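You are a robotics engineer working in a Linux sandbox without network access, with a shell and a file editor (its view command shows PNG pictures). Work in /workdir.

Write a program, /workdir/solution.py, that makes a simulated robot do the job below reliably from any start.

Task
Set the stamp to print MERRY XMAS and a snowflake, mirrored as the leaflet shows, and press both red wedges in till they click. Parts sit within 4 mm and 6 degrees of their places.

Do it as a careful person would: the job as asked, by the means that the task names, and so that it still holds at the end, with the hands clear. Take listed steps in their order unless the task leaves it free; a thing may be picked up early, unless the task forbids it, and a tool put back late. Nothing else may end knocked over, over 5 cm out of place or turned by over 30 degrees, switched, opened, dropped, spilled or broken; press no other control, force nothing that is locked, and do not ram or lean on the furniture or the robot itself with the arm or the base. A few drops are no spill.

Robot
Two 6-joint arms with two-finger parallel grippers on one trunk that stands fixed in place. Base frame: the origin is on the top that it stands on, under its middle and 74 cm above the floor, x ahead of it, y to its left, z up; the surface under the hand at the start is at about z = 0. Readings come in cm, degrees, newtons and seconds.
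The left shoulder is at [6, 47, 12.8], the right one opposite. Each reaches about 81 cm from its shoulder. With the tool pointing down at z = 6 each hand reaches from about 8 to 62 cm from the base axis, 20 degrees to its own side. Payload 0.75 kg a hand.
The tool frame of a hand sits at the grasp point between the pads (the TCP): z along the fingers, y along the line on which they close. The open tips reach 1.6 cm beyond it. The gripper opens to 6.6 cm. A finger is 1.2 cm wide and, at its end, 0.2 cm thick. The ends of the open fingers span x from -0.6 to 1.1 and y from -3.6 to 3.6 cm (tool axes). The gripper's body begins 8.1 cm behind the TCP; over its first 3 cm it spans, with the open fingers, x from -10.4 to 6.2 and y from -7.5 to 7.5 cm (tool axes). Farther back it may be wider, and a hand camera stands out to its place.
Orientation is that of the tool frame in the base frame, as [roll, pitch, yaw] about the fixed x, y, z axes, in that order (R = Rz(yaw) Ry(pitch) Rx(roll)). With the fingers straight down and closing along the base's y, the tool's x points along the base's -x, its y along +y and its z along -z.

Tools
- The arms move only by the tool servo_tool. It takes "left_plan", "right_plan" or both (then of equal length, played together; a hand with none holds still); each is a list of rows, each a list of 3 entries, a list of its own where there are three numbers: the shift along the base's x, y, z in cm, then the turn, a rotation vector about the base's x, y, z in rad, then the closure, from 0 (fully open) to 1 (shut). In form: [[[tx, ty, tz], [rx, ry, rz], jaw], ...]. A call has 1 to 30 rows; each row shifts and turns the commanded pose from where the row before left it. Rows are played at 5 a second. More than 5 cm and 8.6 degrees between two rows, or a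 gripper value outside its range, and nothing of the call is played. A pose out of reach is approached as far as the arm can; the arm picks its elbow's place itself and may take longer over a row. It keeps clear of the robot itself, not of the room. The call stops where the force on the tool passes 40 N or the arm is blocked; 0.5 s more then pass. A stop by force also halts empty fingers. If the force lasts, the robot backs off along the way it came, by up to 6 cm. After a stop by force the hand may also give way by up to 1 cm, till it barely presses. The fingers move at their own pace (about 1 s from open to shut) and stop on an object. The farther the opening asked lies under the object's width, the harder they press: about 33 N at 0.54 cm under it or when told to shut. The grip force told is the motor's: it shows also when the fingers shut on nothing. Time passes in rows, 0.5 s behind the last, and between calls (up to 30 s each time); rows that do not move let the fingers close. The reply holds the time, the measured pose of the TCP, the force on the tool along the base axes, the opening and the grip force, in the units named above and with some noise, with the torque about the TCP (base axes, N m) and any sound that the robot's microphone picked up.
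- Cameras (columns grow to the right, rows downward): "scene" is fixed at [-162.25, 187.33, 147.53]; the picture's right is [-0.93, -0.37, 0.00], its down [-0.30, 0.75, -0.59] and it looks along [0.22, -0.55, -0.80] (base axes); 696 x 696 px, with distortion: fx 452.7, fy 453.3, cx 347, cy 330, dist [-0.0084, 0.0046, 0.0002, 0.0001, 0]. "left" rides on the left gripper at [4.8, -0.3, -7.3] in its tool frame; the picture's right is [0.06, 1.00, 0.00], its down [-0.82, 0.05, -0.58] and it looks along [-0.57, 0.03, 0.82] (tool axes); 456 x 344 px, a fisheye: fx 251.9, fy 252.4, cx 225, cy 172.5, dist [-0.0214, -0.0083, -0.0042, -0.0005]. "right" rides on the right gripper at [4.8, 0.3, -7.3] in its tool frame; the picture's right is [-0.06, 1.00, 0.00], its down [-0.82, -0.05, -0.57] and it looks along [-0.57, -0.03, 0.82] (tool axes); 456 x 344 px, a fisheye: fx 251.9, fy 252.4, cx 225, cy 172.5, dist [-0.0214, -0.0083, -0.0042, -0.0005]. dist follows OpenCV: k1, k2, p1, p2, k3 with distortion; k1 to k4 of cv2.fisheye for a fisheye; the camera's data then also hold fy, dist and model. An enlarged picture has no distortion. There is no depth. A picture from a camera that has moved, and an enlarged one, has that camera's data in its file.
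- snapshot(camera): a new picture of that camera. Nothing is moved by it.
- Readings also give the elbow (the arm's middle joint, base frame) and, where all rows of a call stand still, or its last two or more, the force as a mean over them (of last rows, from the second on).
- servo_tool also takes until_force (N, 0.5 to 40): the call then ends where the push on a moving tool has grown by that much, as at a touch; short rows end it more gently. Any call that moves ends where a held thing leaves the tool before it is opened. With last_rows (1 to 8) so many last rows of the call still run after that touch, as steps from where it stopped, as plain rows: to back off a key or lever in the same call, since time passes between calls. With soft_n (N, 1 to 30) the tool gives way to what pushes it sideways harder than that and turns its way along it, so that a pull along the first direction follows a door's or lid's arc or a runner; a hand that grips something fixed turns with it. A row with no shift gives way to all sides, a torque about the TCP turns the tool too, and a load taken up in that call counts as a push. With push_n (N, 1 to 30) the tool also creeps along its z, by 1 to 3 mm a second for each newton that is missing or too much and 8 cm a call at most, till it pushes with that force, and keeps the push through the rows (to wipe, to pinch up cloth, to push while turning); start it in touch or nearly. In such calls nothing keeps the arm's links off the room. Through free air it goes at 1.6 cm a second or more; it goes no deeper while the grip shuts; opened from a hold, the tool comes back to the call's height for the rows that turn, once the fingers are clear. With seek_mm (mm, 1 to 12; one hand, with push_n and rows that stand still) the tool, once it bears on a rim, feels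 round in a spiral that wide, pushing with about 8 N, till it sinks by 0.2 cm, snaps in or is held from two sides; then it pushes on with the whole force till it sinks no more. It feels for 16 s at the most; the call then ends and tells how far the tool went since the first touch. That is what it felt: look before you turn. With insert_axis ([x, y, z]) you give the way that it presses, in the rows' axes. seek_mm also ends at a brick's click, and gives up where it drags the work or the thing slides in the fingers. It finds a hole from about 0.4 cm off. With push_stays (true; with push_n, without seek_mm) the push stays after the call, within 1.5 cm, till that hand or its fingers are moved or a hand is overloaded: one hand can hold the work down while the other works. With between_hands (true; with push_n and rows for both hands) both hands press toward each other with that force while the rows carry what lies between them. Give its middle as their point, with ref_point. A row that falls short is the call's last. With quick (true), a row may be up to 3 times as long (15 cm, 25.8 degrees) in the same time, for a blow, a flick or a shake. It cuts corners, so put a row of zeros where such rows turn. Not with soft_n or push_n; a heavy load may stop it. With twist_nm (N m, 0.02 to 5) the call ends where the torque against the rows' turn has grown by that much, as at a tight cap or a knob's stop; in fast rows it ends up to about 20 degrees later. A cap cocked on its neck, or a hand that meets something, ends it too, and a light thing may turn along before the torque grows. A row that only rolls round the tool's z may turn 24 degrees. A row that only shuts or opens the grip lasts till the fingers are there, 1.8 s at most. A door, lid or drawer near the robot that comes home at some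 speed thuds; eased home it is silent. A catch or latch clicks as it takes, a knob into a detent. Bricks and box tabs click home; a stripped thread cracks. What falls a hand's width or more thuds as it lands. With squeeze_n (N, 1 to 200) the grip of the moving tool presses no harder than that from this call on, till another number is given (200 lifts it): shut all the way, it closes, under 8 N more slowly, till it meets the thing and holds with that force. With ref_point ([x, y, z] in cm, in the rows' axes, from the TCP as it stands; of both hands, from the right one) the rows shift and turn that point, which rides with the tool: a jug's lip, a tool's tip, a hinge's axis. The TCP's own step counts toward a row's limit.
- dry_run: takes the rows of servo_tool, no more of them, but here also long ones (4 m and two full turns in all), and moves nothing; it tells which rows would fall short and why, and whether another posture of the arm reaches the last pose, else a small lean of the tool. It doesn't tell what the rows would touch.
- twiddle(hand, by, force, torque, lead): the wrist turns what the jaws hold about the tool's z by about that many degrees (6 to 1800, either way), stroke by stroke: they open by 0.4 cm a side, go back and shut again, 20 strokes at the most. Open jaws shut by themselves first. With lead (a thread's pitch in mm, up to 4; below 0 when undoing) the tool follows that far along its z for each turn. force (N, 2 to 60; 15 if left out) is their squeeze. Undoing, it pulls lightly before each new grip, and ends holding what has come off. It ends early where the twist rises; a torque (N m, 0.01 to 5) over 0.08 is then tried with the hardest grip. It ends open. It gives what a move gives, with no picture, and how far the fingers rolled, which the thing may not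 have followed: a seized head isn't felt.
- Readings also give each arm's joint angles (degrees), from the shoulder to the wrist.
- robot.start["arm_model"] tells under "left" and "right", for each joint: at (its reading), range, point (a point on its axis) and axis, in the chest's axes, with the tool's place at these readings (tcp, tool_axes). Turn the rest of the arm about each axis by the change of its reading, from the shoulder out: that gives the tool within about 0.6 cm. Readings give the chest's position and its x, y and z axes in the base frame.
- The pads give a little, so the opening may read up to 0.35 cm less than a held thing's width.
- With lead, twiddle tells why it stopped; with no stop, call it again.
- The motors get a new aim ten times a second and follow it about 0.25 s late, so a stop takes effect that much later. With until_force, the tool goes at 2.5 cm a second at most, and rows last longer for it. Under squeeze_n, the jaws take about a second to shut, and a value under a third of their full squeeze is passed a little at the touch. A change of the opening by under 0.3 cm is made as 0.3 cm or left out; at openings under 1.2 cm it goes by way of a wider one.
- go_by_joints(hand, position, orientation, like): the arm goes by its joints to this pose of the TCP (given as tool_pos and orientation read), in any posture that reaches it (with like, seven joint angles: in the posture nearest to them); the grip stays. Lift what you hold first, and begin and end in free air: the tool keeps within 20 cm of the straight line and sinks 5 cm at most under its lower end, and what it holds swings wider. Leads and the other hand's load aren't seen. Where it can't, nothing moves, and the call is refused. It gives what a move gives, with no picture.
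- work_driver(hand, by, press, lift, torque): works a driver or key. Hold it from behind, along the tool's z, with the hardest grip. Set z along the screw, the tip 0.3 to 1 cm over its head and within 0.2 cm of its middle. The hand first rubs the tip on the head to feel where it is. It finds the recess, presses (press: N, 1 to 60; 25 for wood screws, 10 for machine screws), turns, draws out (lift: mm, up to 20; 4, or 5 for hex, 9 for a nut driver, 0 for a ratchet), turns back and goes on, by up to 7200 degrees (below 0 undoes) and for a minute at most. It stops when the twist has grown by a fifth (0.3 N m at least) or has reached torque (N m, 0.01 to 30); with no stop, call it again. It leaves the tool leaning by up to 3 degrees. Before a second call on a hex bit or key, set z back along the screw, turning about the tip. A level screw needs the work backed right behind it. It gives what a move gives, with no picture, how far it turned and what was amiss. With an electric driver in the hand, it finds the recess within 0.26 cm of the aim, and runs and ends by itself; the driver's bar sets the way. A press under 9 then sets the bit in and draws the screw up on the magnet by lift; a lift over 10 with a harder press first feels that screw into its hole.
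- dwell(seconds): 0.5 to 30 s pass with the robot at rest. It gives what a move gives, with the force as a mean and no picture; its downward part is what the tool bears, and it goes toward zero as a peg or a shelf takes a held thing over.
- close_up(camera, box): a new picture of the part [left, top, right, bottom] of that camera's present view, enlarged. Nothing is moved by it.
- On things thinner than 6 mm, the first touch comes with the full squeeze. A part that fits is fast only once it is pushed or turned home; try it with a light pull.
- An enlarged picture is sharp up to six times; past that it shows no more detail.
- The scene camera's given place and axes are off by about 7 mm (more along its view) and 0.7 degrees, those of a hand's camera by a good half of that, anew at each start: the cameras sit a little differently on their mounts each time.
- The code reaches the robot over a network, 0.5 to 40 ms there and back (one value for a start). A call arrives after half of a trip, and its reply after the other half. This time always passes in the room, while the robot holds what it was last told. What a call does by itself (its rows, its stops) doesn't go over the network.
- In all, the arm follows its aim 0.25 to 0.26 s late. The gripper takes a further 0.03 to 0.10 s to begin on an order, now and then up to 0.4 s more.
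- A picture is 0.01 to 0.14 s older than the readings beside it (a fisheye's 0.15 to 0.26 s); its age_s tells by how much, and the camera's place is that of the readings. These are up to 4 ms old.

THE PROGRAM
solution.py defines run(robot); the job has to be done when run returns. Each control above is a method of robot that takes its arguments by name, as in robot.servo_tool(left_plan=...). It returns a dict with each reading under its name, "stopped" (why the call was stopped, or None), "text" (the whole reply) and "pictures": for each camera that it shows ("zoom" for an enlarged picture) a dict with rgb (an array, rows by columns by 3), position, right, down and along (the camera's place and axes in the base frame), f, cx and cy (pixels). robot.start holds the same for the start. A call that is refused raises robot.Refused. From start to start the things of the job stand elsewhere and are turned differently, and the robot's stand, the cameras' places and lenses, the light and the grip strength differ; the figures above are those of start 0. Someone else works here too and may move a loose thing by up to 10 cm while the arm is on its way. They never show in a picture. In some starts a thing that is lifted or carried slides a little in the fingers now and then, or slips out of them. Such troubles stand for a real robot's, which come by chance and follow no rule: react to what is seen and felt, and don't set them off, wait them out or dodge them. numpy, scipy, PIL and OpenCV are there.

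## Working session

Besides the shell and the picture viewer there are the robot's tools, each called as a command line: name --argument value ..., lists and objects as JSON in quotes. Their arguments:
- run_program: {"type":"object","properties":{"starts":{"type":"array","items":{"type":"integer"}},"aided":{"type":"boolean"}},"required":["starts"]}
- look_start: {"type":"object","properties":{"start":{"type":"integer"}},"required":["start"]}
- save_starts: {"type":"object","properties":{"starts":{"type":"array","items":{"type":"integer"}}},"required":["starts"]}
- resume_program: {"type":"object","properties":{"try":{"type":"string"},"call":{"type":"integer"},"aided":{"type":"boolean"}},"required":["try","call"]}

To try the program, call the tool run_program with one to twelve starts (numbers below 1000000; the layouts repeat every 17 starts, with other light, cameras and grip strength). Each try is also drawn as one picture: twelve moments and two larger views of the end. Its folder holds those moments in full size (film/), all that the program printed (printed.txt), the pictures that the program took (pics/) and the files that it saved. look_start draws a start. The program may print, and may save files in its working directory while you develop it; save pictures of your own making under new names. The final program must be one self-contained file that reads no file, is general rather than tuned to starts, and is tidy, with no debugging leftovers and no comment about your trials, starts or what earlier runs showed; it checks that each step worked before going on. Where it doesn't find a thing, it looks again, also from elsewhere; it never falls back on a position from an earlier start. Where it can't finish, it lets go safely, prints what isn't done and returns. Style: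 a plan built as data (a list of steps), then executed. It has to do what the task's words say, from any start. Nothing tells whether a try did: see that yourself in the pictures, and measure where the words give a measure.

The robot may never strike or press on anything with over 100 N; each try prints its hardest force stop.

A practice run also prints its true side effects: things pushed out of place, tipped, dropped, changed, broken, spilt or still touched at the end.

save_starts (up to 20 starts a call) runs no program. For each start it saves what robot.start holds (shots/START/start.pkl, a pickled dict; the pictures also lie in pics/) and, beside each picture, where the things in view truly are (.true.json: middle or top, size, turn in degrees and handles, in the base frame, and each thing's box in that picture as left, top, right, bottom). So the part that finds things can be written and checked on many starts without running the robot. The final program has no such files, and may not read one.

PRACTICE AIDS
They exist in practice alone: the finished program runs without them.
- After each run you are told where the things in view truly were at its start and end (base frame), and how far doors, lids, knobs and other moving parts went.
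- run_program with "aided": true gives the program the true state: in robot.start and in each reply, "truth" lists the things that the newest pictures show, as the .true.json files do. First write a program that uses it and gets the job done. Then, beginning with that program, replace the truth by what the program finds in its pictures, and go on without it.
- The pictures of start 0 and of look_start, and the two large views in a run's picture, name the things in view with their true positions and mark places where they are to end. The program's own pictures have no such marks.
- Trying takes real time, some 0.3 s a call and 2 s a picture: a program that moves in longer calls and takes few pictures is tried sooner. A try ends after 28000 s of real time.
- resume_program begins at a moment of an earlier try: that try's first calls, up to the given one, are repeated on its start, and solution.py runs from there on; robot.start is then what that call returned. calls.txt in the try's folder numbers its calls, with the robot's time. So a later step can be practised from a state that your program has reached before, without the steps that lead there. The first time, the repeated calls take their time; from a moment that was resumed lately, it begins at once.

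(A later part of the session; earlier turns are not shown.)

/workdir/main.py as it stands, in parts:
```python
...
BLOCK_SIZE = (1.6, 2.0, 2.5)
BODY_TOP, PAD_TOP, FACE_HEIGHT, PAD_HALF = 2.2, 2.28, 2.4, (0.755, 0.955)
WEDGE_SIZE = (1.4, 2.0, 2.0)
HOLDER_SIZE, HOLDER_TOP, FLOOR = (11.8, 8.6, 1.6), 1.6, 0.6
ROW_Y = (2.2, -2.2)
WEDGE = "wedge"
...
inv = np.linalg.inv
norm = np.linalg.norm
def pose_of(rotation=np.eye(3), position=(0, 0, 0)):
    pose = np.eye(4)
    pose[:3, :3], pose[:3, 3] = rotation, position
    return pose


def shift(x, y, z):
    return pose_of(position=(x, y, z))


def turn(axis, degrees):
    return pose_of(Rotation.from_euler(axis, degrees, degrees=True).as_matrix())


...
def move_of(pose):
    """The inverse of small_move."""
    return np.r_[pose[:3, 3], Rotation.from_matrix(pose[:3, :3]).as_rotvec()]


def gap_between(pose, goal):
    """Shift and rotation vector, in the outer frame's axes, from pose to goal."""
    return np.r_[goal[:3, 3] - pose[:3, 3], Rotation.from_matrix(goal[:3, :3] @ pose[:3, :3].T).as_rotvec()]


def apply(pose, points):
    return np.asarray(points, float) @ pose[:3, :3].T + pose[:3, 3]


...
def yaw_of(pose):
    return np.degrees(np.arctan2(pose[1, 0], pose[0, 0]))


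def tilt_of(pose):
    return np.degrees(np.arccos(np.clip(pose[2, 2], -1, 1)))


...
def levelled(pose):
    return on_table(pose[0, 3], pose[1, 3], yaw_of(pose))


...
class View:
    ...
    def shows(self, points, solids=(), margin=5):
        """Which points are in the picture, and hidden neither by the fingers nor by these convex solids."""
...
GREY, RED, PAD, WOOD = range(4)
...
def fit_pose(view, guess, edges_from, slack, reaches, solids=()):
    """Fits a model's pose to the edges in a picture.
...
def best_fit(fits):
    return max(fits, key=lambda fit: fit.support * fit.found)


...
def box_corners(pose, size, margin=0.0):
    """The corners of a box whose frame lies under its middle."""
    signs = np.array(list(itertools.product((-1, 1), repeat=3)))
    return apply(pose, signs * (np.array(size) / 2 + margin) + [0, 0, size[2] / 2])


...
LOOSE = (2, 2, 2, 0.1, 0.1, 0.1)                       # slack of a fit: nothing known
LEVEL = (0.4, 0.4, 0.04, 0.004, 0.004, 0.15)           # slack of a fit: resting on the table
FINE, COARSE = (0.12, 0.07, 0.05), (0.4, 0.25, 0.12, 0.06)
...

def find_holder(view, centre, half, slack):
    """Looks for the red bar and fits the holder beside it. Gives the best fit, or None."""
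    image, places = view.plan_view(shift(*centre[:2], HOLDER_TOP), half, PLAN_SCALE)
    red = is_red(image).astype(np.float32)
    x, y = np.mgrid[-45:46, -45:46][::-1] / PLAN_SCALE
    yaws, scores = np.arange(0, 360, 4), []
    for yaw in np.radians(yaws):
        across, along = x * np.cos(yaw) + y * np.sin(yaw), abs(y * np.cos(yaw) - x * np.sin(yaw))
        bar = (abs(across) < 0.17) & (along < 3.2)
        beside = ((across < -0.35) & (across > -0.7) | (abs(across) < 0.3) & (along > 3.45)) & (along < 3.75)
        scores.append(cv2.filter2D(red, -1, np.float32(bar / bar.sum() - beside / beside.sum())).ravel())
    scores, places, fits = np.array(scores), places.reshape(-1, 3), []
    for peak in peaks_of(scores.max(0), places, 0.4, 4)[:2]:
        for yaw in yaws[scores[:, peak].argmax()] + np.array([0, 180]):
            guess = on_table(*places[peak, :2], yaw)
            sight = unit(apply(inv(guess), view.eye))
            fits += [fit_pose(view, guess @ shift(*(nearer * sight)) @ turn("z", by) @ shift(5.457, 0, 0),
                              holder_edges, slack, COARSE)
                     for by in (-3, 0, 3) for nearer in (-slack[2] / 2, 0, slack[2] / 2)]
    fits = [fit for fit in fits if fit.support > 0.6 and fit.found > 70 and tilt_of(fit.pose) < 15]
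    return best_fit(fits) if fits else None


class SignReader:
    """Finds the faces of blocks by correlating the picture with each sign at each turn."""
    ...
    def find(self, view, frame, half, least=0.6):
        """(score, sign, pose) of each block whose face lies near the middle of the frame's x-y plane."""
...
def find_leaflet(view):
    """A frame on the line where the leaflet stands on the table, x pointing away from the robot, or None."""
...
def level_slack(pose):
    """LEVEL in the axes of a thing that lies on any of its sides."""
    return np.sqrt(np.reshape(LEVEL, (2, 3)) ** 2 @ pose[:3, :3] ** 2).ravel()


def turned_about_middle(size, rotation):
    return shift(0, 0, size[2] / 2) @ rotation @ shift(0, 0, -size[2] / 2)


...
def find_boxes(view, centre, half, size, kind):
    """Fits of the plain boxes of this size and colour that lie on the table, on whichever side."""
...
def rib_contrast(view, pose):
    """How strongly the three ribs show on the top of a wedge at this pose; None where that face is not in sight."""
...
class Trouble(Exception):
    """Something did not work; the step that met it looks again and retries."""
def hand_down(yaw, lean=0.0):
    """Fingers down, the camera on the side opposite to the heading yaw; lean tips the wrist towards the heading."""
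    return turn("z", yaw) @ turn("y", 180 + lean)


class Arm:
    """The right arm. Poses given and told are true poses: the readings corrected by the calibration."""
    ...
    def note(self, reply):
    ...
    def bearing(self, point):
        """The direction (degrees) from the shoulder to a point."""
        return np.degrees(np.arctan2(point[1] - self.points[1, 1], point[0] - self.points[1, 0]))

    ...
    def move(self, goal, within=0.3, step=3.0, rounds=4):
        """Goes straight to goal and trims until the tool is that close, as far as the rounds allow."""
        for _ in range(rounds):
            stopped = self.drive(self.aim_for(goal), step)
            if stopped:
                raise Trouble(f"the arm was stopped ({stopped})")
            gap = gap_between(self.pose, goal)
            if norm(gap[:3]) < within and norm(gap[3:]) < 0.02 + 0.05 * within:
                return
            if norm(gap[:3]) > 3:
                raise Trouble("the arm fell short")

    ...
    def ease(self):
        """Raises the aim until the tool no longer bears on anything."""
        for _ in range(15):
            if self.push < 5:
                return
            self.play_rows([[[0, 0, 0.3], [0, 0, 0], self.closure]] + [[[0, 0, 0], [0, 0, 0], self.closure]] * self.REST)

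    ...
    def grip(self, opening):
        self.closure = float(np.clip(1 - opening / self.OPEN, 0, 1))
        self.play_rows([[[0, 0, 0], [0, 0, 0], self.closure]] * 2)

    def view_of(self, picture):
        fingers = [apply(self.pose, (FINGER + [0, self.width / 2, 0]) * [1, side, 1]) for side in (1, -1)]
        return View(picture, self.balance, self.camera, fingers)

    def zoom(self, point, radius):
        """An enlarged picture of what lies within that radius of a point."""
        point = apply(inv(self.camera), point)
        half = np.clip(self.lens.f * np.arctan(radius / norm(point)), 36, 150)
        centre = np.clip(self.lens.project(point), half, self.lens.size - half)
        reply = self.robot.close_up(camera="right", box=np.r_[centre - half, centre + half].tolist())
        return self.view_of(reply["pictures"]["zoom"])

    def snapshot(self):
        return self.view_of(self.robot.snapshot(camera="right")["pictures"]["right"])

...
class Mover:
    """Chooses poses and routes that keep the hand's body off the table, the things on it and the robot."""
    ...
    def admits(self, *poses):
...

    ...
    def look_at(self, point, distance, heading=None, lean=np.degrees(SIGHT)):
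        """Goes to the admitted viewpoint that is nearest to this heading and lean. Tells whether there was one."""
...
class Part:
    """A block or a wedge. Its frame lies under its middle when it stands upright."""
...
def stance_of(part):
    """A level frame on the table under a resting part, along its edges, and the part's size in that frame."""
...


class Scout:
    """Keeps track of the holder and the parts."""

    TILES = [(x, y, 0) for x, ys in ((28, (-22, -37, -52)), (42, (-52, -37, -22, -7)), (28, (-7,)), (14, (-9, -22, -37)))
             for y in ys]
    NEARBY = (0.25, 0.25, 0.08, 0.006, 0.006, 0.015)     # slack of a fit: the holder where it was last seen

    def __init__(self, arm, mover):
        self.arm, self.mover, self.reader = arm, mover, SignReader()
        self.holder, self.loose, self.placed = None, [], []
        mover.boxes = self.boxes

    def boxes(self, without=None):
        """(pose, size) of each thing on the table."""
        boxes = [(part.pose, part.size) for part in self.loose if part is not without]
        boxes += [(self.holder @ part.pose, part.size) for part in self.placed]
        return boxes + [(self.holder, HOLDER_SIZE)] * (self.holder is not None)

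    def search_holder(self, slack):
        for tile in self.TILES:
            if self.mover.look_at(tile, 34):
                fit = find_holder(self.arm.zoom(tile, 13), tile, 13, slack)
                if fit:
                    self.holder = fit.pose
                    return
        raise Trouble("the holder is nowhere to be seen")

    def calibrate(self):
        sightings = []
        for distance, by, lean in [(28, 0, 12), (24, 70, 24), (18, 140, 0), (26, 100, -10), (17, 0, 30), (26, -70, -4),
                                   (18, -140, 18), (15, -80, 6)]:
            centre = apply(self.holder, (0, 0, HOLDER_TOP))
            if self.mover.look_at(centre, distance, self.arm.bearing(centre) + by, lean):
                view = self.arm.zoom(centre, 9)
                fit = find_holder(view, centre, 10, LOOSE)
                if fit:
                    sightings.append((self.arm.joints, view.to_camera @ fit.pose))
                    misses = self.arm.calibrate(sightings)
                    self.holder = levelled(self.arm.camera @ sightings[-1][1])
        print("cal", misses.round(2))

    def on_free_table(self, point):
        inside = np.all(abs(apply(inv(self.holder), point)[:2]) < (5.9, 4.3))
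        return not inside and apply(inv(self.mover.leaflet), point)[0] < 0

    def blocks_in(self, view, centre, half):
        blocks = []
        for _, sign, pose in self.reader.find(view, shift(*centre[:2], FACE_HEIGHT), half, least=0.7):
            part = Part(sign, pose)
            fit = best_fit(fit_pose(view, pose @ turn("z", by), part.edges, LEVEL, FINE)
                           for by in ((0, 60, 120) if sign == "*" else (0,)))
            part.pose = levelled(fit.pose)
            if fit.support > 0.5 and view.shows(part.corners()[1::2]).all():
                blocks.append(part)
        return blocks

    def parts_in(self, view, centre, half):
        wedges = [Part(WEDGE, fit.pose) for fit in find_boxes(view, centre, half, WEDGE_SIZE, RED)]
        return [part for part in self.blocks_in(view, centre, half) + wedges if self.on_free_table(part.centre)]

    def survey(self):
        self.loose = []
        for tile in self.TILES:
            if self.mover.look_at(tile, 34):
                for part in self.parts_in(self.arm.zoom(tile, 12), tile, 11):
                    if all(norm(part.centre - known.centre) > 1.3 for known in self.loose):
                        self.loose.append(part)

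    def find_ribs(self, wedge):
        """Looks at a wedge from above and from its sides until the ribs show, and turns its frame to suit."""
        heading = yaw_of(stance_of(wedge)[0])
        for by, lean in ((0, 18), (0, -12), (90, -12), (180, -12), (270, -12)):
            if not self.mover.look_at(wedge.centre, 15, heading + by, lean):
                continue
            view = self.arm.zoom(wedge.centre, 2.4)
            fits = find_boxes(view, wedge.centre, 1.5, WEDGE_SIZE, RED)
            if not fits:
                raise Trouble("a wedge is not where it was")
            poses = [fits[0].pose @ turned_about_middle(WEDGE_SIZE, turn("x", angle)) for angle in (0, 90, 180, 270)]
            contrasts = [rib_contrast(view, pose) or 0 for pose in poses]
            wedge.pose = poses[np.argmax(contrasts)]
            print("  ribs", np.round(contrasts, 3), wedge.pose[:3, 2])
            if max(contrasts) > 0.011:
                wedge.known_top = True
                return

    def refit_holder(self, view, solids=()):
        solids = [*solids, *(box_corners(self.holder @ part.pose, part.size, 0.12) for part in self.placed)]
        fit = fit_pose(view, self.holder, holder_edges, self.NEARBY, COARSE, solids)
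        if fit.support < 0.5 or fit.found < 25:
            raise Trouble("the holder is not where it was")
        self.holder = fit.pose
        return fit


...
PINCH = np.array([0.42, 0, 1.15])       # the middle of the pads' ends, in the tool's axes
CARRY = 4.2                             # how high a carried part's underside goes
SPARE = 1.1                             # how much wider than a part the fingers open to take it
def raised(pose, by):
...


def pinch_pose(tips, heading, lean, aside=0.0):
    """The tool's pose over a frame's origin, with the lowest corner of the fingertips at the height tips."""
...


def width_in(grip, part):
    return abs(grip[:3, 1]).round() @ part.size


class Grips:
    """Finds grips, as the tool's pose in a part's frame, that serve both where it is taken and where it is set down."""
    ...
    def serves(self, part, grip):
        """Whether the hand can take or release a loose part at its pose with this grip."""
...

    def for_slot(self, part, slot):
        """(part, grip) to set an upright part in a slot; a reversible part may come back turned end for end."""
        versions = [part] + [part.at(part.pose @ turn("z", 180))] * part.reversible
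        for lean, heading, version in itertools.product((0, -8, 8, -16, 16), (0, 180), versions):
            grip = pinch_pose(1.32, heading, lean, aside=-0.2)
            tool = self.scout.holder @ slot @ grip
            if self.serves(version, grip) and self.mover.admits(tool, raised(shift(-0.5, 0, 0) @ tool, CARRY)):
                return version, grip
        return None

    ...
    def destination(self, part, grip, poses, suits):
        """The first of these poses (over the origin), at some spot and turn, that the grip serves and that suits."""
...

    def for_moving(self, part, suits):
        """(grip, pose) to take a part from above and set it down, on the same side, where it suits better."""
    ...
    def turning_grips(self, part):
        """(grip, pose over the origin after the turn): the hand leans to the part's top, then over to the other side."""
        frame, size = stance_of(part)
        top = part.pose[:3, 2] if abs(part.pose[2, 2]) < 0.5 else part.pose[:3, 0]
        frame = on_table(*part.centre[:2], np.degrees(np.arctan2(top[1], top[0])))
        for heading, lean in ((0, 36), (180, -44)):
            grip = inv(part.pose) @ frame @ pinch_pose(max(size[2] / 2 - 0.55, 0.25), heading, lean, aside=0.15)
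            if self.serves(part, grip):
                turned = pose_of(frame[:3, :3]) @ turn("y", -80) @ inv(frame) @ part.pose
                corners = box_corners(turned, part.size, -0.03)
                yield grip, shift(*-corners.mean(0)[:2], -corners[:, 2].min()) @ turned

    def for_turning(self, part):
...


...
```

```bash
cd /workdir && python3 - <<'E'
def sub(f, a, b, n=1):
    s=open(f).read(); assert a in s, (f,a); open(f,'w').write(s.replace(a,b,n))

f='src/40_arm.py'
sub(f,'''                raise Trouble(f"the arm was stopped ({stopped})")
''','''                raise Trouble(f"the arm was stopped ({stopped})")
            if self.push > 9:
                raise Trouble("the hand bears on something")
''')

f='src/35_find.py'
sub(f,'''def find_holder(view, centre, half, slack):
    """Looks for the red bar and fits the holder beside it. Gives the best fit, or None."""''',
'''def find_holder(view, centre, half, slack, contents=()):
    """Looks for the red bar and fits the holder, with these solids in it, beside it. Gives the best fit, or None."""''')
sub(f,'''            fits += [fit_pose(view, guess @ shift(*(nearer * sight)) @ turn("z", by) @ shift(5.457, 0, 0),
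                              holder_edges, slack, COARSE)
                     for by in (-3, 0, 3) for nearer in (-slack[2] / 2, 0, slack[2] / 2)]
''','''            for by, nearer in itertools.product((-3, 0, 3), (-slack[2] / 2, 0, slack[2] / 2)):
                pose = guess @ shift(*(nearer * sight)) @ turn("z", by) @ shift(5.457, 0, 0)
                fits.append(fit_pose(view, pose, holder_edges, slack, COARSE, [apply(pose, solid) for solid in contents]))
''')

f='src/60_scout.py'
s=open(f).read()
s=s[:s.index('class Scout:')]+'''class Scout:
    """Keeps track of the holder and the parts. The poses of the parts in the holder are given in its frame."""

    TILES = [(x, y, 0) for x, ys in ((28, (-22, -37, -52)), (42, (-52, -37, -22, -7)), (28, (-7,)), (14, (-9, -22, -37)))
             for y in ys]
    NEARBY = (0.25, 0.25, 0.08, 0.006, 0.006, 0.015)     # slack of a fit: the holder where it was last seen
    SEATED = (0.3, 0.1, 0.1, 0.03, 0.03, 0.03)           # slack of a fit: a part in its groove

    def __init__(self, arm, mover):
        self.arm, self.mover, self.reader = arm, mover, SignReader()
        self.holder, self.loose, self.placed, self.surveys = None, [], [], 0
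        mover.boxes = self.boxes

    def boxes(self, without=None):
        """(pose, size) of each thing on the table."""
        boxes = [(part.pose, part.size) for part in self.loose if part is not without]
        boxes += [(self.holder @ part.pose, part.size) for part in self.placed]
        return boxes + [(self.holder, HOLDER_SIZE)] * (self.holder is not None)

    def contents(self, without=None):
        return [part.corners(0.12) for part in self.placed if part is not without]

    def search_holder(self, slack):
        last_seen = [] if self.holder is None else [(self.holder[:3, 3], 26)]
        for place, distance in last_seen + [(tile, 34) for tile in self.TILES]:
            if self.mover.look_at(place, distance):
                fit = find_holder(self.arm.zoom(place, 13), place, 13, slack, self.contents())
                if fit:
                    self.holder = fit.pose
                    return
        raise Trouble("the holder is nowhere to be seen")

    def calibrate(self):
        """Views the holder from all round to learn how the hand's true pose differs from its readings."""
        sightings = []
        for distance, by, lean in [(28, 0, 12), (24, 70, 24), (18, 140, 0), (26, 100, -10), (17, 0, 30), (26, -70, -4),
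                                   (18, -140, 18), (15, -80, 6)]:
            centre = apply(self.holder, (0, 0, HOLDER_TOP))
            if self.mover.look_at(centre, distance, self.arm.bearing(centre) + by, lean):
                view = self.arm.zoom(centre, 9)
                fit = find_holder(view, centre, 10, LOOSE)
                if fit:
                    sightings.append((self.arm.joints, view.to_camera @ fit.pose))
                    misses = self.arm.calibrate(sightings)
                    self.holder = levelled(self.arm.camera @ sightings[-1][1])
        print("cal", misses.round(2))  # DEBUG
        if len(sightings) < 5 or misses.max() > 0.4:
            raise Trouble("the views of the holder do not agree")

    def on_free_table(self, point):
        inside = np.all(abs(apply(inv(self.holder), point)[:2]) < (5.9, 4.3))
        return not inside and apply(inv(self.mover.leaflet), point)[0] < 0

    def blocks_in(self, view, centre, half):
        blocks = []
        for _, sign, pose in self.reader.find(view, shift(*centre[:2], FACE_HEIGHT), half, least=0.7):
            part = Part(sign, pose)
            fit = best_fit(fit_pose(view, pose @ turn("z", by), part.edges, LEVEL, FINE)
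                           for by in ((0, 60, 120) if sign == "*" else (0,)))
            part.pose = levelled(fit.pose)
            if fit.support > 0.5 and view.shows(part.corners()[1::2]).all():
                blocks.append(part)
        return blocks

    def parts_in(self, view, centre, half):
        wedges = [Part(WEDGE, fit.pose) for fit in find_boxes(view, centre, half, WEDGE_SIZE, RED)]
        return [part for part in self.blocks_in(view, centre, half) + wedges if self.on_free_table(part.centre)]

    def survey(self):
        """Lists the loose parts anew, each time from another side."""
        found, by = [], (0, 60, -60)[self.surveys % 3]
        self.surveys += 1
        for tile in self.TILES:
            if self.mover.look_at(tile, 34, self.arm.bearing(tile) + by):
                for part in self.parts_in(self.arm.zoom(tile, 12), tile, 11):
                    if all(norm(part.centre - known.centre) > 1.3 for known in found):
                        found.append(part)
        self.loose = found
        print("survey", "".join(sorted(str(part.sign)[0] for part in found)))  # DEBUG

    def find_ribs(self, wedge):
        """Looks at a wedge from above and from its sides until the ribs show, and turns its frame to suit."""
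        heading = yaw_of(stance_of(wedge)[0])
        for by, lean in ((0, 18), (0, -12), (90, -12), (180, -12), (270, -12)):
            if not self.mover.look_at(wedge.centre, 15, heading + by, lean):
                continue
            view = self.arm.zoom(wedge.centre, 2.4)
            fits = find_boxes(view, wedge.centre, 1.5, WEDGE_SIZE, RED)
            if not fits:
                raise Trouble("a wedge is not where it was")
            poses = [fits[0].pose @ turned_about_middle(WEDGE_SIZE, turn("x", angle)) for angle in (0, 90, 180, 270)]
            contrasts = [rib_contrast(view, pose) or 0 for pose in poses]
            wedge.pose = poses[np.argmax(contrasts)]
            print("  ribs", np.round(contrasts, 3), wedge.pose[:3, 2])  # DEBUG
            if max(contrasts) > 0.011:
                wedge.known_top = True
                return

    def refit_holder(self, view, solids=()):
        solids = [*solids, *(apply(self.holder, solid) for solid in self.contents())]
        fit = fit_pose(view, self.holder, holder_edges, self.NEARBY, COARSE, solids)
        if fit.support < 0.5 or fit.found < 25:
            raise Trouble("the holder is not where it was")
        self.holder = fit.pose
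        return fit

    def is_seated(self, view, part):
        """Whether the picture shows this part at its place in the holder."""
        solids = [apply(self.holder, solid) for solid in [box_corners(np.eye(4), HOLDER_SIZE), *self.contents(part)]]
        fit = fit_pose(view, self.holder @ part.pose, part.edges, self.SEATED, (0.3, *FINE), solids)
        gap = gap_between(part.pose, inv(self.holder) @ fit.pose)
        print("  seated", part.sign, round(fit.support, 2), fit.found, gap[:3], np.degrees(gap[3:]).round(1))  # DEBUG
        return fit.support > 0.45 and np.all(abs(gap[:3]) < (0.4, 0.25, 0.35)) and norm(gap[3:]) < 0.1


'''
open(f,'w').write(s)

f='src/65_grips.py'
sub(f,'''    def for_slot(self, part, slot):''','''    def fits_slot(self, grip, slot):
        """Whether a part held with this grip can be set in the slot, the fingers beside the row and over the holder."""
        tool = self.scout.holder @ slot @ grip
        tips = apply(slot @ grip, self.FINGERS[self.FINGERS[:, 2] > 1.5])
        return (abs(grip[1, 1]) > 0.95 and grip[2, 2] < -0.85 and tips[:, 2].min() > HOLDER_TOP + 0.03
                and self.mover.admits(tool, raised(shift(-0.5, 0, 0) @ tool, CARRY)))

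    def for_slot(self, part, slot):''')
sub(f,'''            tool = self.scout.holder @ slot @ grip
            if self.serves(version, grip) and self.mover.admits(tool, raised(shift(-0.5, 0, 0) @ tool, CARRY)):
''','''            if self.serves(version, grip) and self.fits_slot(grip, slot):
''')
s=open(f).read().rstrip('\n')+'''

    def for_resting(self, part, grip):
        """A pose on the table for a held part, on the side that is lowest now."""
        lowest = np.argmax(abs(part.pose[2, :3]))
        down = part.pose[:3, lowest] * -np.sign(part.pose[2, lowest])
        level = pose_of(Rotation.align_vectors([[0, 0, -1]], [down])[0].as_matrix()) @ part.pose
        return self.destination(part, grip, [grounded(level, part.size)], lambda moved: True)

    def for_pressing(self, slot):
        """The pose of the shut fingers just over a wedge, in the holder's frame."""
        poses = (slot @ pinch_pose(WEDGE_SIZE[2] + 0.35, heading, lean, aside=-0.2)
                 for lean in (0, -8, 8) for heading in (90, 270, 0, 180))
        return next((pose for pose in poses
                     if self.mover.admits(self.scout.holder @ pose, self.scout.holder @ raised(pose, 3))), None)


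'''
s=s.replace('''                corners = box_corners(turned, part.size, -0.03)
                yield grip, shift(*-corners.mean(0)[:2], -corners[:, 2].min()) @ turned
''','''                yield grip, grounded(turned, part.size)
''')
s=s.replace('''def width_in(grip, part):''','''def grounded(pose, size):
    """A box with this turn, resting on the table over the origin."""
    corners = box_corners(pose, size, -0.03)
    return shift(*-corners.mean(0)[:2], -corners[:, 2].min()) @ pose


def width_in(grip, part):''')
open(f,'w').write(s)
E
cat > src/70_hand.py <<'E'
# ---------------------------------------------------------------- taking and setting down

class Hand:
    """Takes, carries and sets parts, by sight. The grip is the tool's pose in the held part's frame."""

    IN_HAND = (0.25, 0.1, 0.2, 0.02, 0.08, 0.02)     # slack of a fit: a part between the pads

    def __init__(self, arm, mover, scout):
        self.arm, self.mover, self.scout = arm, mover, scout
        self.part, self.grip = None, None

    def go(self, goal):
        if not self.mover.go(goal):
            raise Trouble("there is no clear way")

    def rise(self):
        self.arm.move(raised(self.arm.pose, CARRY), within=1)

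    def let_go(self, spare):
        self.arm.ease()
        self.arm.grip(self.arm.width + spare)
        self.part = None

    def relocate(self, part):
        fit = fit_pose(self.arm.zoom(part.centre, 3), part.pose, part.edges, level_slack(part.pose), (0.25, *FINE))
        trace("  loc", round(fit.support, 2), fit.found, gap_between(part.pose, fit.pose)[:3])  # DEBUG
        if fit.support < 0.5:
            raise Trouble("a part is not where it was")
        part.pose = fit.pose

    def take(self, part, grip):
        self.go(raised(part.pose @ grip, CARRY))
        self.arm.grip(width_in(grip, part) + SPARE)
        self.relocate(part)
        for height, within in ((1.7, 0.15), (0, 0.1)):
            self.arm.move(raised(part.pose @ grip, height), within)
            self.relocate(part)
        self.arm.grip(0)
        trace("  grip", self.arm.width, self.arm.reply["right_grasp_force"], gap_between(self.arm.pose, part.pose @ grip)[:3])  # DEBUG
        if abs(self.arm.width + 0.1 - width_in(grip, part)) > 0.25:
            raise Trouble("the fingers missed a part")
        self.part, self.grip = part, inv(part.pose) @ self.arm.pose
        self.scout.loose.remove(part)
        self.rise()
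        self.look_at_part()

    def refit_held(self, view):
        """Finds how the part lies between the pads now; it may have slid or swung."""
        if self.arm.width < 1:
            raise Trouble("a part has slipped out")
        fit = fit_pose(view, self.arm.pose @ inv(self.grip), self.part.edges, self.IN_HAND, (0.25, *FINE))
        if fit.support < 0.6:
            slides = [shift(*PINCH) @ shift(x, 0, z) @ turn("y", swing) @ shift(*-PINCH)
                      for x in (-0.4, 0, 0.4) for z in (0, 0.4, 0.8) for swing in (-30, -15, 0, 15, 30)]
            fit = best_fit(fit_pose(view, self.arm.pose @ slide @ inv(self.grip), self.part.edges, self.IN_HAND, (0.25, *FINE))
                           for slide in slides)
            print("  slid?", round(fit.support, 2), fit.found)  # DEBUG
        change = move_of(self.grip @ inv(self.arm.pose) @ fit.pose)  # DEBUG
        trace("  held", round(fit.support, 2), fit.found, "ch", change[:3], np.degrees(change[3:]).round(1))  # DEBUG
        if fit.support < 0.45:
            raise Trouble("a part has slid in the fingers")
        self.part.pose, self.grip = fit.pose, inv(fit.pose) @ self.arm.pose

    def look_at_part(self):
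        self.refit_held(self.arm.zoom(apply(self.arm.pose, PINCH), 3))

    def set_down(self, pose):
        self.go(raised(pose @ self.grip, CARRY))
        for height, within in ((0.9, 0.2), (0.05, 0.1)):
            self.look_at_part()
            self.arm.move(raised(pose @ self.grip, height), within, rounds=2)
        self.part.pose = pose
        self.scout.loose.append(self.part)
        self.let_go(SPARE)
        self.rise()

    def look_at_holder(self):
        """The held part's pose in the holder's frame."""
        view = self.arm.zoom(apply(self.arm.pose, (2.4, 0, 2.5)), 5)
        self.refit_held(view)
        fit = self.scout.refit_holder(view, [self.part.corners(0.15)])
        place = inv(self.scout.holder) @ self.part.pose
        trace("     H", round(fit.support, 2), fit.found, fit.spread[:3].round(3), "| at", place[:3, 3], np.degrees(move_of(place)[3:]).round(1), "F", self.arm.reply["right_mean force"])  # DEBUG
        return place

    def bring(self, place, within, rounds=4):
        """Brings the held part to a pose in the holder's frame, by sight. Gives the shift that is left."""
        for _ in range(rounds):
            self.arm.move(self.scout.holder @ place @ self.grip, within=1, rounds=1)
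            gap = gap_between(self.look_at_holder(), place)
            if np.all(abs(gap[:3]) < within) and norm(gap[3:]) < 0.03:
                break
        return gap[:3]

    def insert(self, slot):
        """Lowers the part a little short of its slot and slides it up to its neighbour.

        A block slides in the groove. A wedge has no room for that: it slides above the groove and is pushed in.
        """
        wedge, short = self.part.sign == WEDGE, shift(-0.4, 0, 0) @ slot
        way = [(short, 2.9, (0.15, 0.15, 0.4)), (short, 1.4, (0.2, 0.08, 0.25))]
        if wedge:
            way += [(slot, 1.3, (0.08, 0.08, 0.2)), (slot, 0.2, (0.2, 0.2, 0.25))]
        else:
            way += [(short, 0.2, (0.25, 0.1, 0.15)), (shift(0.03, 0, 0) @ slot, 0.1, (0.1, 0.1, 0.15))]
        self.go(self.scout.holder @ raised(short, CARRY - FLOOR) @ self.grip)
        self.look_at_holder()
        for place, height, within in way:
            if np.any(abs(self.bring(raised(place, height), within)) > np.array(within) + 0.25):
                raise Trouble("a part does not go in")
        if wedge:
            self.arm.press()
        part, self.part.pose = self.part, slot
        self.let_go(0.8)
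        self.rise()
        view = self.arm.zoom(apply(self.scout.holder @ slot, (0, 0, 1)), 6)
        self.scout.refit_holder(view, [apply(self.scout.holder, part.corners(0.12))])
        if not self.scout.is_seated(view, part) and not wedge:
            raise Trouble("a part does not sit in its place")
        self.scout.placed.append(part)

    def press(self, pose):
        """Presses with the shut fingers from this pose in the holder's frame."""
        self.go(self.scout.holder @ raised(pose, 3))
        self.arm.grip(0)
        for height in (0.8, 0):
            self.scout.refit_holder(self.arm.zoom(apply(self.scout.holder, (-3, 0, HOLDER_TOP)), 6))
            self.arm.move(self.scout.holder @ raised(pose, height), within=0.12)
        self.arm.press()
        self.rise()


E
cat > src/80_job.py <<'E'
# ---------------------------------------------------------------- the job

class Job:
    """The steps of the plan. Each checks its result, and raises Trouble where it is not as it should be."""

    def __init__(self, robot):
        self.robot, self.arm = robot, Arm(robot)
        self.mover = Mover(self.arm)
        self.scout = Scout(self.arm, self.mover)
        self.grips, self.hand = Grips(self.mover, self.scout), Hand(self.arm, self.mover, self.scout)
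        self.mover.leaflet = find_leaflet(self.arm.view_of(robot.start["pictures"]["right"]))
        self.calibrated = self.surveyed = False
        self.clicked = set()

    def make_room(self):
        rows = int(np.ceil((42 - self.arm.reply["left_tool_pos"][1]) / 3))
        if rows > 3:
            self.arm.note(self.robot.servo_tool(left_plan=[[[0, 3, 0.3], [0, 0, 0], 0]] * rows))
        if self.arm.reply["left_tool_pos"][1] < 30:
            raise Trouble("the left hand is in the way")

    def get_bearings(self):
        self.scout.search_holder(LOOSE)
        self.scout.calibrate()
        for y in (-25, -40, -10):
            leaflet = find_leaflet(self.arm.snapshot()) if self.mover.look_at((42, y, 0), 30, 0, 6) else None
            if leaflet is not None:
                self.mover.leaflet, self.mover.margin, self.calibrated = leaflet, 1.2, True
                return
        raise Trouble("the leaflet is nowhere to be seen")

    def take_stock(self):
        if not self.surveyed:
            self.scout.survey()
            self.surveyed = True

    def fetch(self, sign, slot):
        """Takes a part for the slot, or else turns or moves it to where it can be taken for it."""
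        self.take_stock()
        parts = [part for part in self.scout.loose if part.sign == sign]
        if not parts:
            raise Trouble("the part is nowhere to be seen")
        part = min(parts, key=lambda part: (tilt_of(part.pose) > 20, norm(part.centre - Mover.HUB)))
        if not part.known_top:
            self.scout.find_ribs(part)
        print(sign, TRUTH.get("n"), part.centre, round(tilt_of(part.pose)))  # DEBUG
        if part.known_top and tilt_of(part.pose) < 20:
            choice = self.grips.for_slot(part, slot)
            if choice:
                part.pose = choice[0].pose
                self.hand.take(part, choice[1])
                return
            choice = self.grips.for_moving(part, lambda moved: self.grips.for_slot(moved, slot))
        else:
            choice = self.grips.for_turning(part) or self.grips.for_moving(part, self.grips.for_turning)
        if not choice:
            raise Trouble("there is no way to take the part")
        print("  move to", choice[1][:3, 3], round(tilt_of(choice[1])))  # DEBUG
        self.hand.take(part, choice[0])
        self.hand.set_down(choice[1])
        part.known_top = part.sign != WEDGE

    def put_aside(self):
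        self.take_stock()
        self.hand.look_at_part()
        pose = self.grips.for_resting(self.hand.part, self.hand.grip)
        if pose is None:
            raise Trouble("there is no free place")
        self.hand.set_down(pose)

    def set_part(self, sign, row, x):
        slot = shift(x, ROW_Y[row], FLOOR)
        for _ in range(8):
            if self.hand.part is None:
                self.fetch(sign, slot)
            elif self.hand.part.sign == sign and self.grips.fits_slot(self.hand.grip, slot):
                clicks = self.arm.clicks
                self.hand.insert(slot)
                self.clicked |= {row} if self.arm.clicks > clicks else set()
                return
            else:
                self.put_aside()
        raise Trouble("the part cannot be brought into a good grip")

    def lock(self, row, x):
        if row not in self.clicked:
            pose, clicks = self.grips.for_pressing(shift(x, ROW_Y[row], FLOOR)), self.arm.clicks
            if pose is not None:
                self.hand.press(pose)
            if self.arm.clicks == clicks:
                raise Trouble("the wedge does not click")
            self.clicked.add(row)

    def inspect(self):
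        centre = apply(self.scout.holder, (0, 0, HOLDER_TOP))
        if not self.mover.look_at(centre, 20, yaw_of(self.scout.holder) + 90):
            raise Trouble("there is no clear way")
        view = self.arm.zoom(centre, 7.5)
        self.scout.refit_holder(view)
        if not all([self.scout.is_seated(view, part) or part.sign == WEDGE for part in self.scout.placed]):
            raise Trouble("not every part sits in its place")

    def recover(self):
        """Gets the hand clear, and forgets what may have changed."""
        self.arm.ease()
        if self.hand.part is None or self.arm.width < 1:
            self.hand.let_go(SPARE)
        if self.arm.pose[2, 3] < 7:
            self.hand.rise()
        self.surveyed = False
        if self.calibrated:
            self.scout.search_holder(LEVEL)

    def withdraw(self):
        if self.hand.part is not None:
            self.put_aside()
        self.hand.go(shift(*Mover.HUB) @ hand_down(0))


Step = namedtuple("Step", "what action arguments")
LINES = ("MERRY", "XMAS*")
FIRST_X, WEDGE_X = 3.98, -3.93

PLAN = [
    Step("moving the left hand aside", Job.make_room, ()),
    Step("finding the holder and the leaflet", Job.get_bearings, ()),
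    Step("finding the parts", Job.take_stock, ()),
    *(Step(f"setting {sign} in row {row + 1}", Job.set_part, (sign, row, FIRST_X - BLOCK_SIZE[0] * column))
      for row, line in enumerate(LINES) for column, sign in enumerate(line)),
    *(step for row in range(len(LINES)) for step in (
        Step(f"setting the wedge in row {row + 1}", Job.set_part, (WEDGE, row, WEDGE_X)),
        Step(f"pressing the wedge in row {row + 1} till it clicks", Job.lock, (row, WEDGE_X)))),
    Step("checking the stamp", Job.inspect, ()),
]
LEAVING = Step("taking the hand away", Job.withdraw, ())


def attempt(job, step, tries=5):
    for number in range(tries):
        try:
            if number:
                job.recover()
            step.action(job, *step.arguments)
            return True
        except (Trouble, job.robot.Refused) as trouble:
            print(f"While {step.what}: {trouble}.")
            print("   at call", TRUTH.get("n"))  # DEBUG
    return False


def run(robot):
    job, left = Job(robot), list(PLAN)
    while left and attempt(job, left[0]):
        left.pop(0)
    if not attempt(job, LEAVING):
        left.append(LEAVING)
    print("Not done: " + "; ".join(step.what for step in left) + "." if left else "The stamp is set and locked.")
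E
cat >> dev/dbg.py <<'E'
TRACE = open('trace.txt', 'w') if __name__ != '__main__' else None
def trace(*a): print(TRUTH.get('n'), *a, file=TRACE, flush=True)
_print = print
def print(*a, **k):
    _print(*a, **k)
    if 'file' not in k: _print(*a, file=TRACE, flush=True)
E
cat > dev/build.sh <<'E'
#!/bin/bash
# build.sh [exp.py] : dev build;  build.sh final : clean build
cd /workdir
cat src/*.py > main.py
if [ "$1" = final ]; then grep -v '# DEBUG$' main.py > solution.py
elif [ -n "$1" ]; then (cat main.py; echo; echo "job_run = dev_run = run"; cat dev/dbg.py $1) > solution.py
else (cat main.py; echo; echo "dev_run = run"; cat dev/dbg.py) > solution.py; fi
python3 -m py_compile solution.py && wc -l main.py
E
sed -i "s/^TRACE = .*/TRACE = open('trace.txt', 'w')/" dev/dbg.py
cat >> dev/load.py <<'E'
TRUTH={}
def trace(*a): print(*a)
E
dev/build.sh
```

```text
1416 main.py
```

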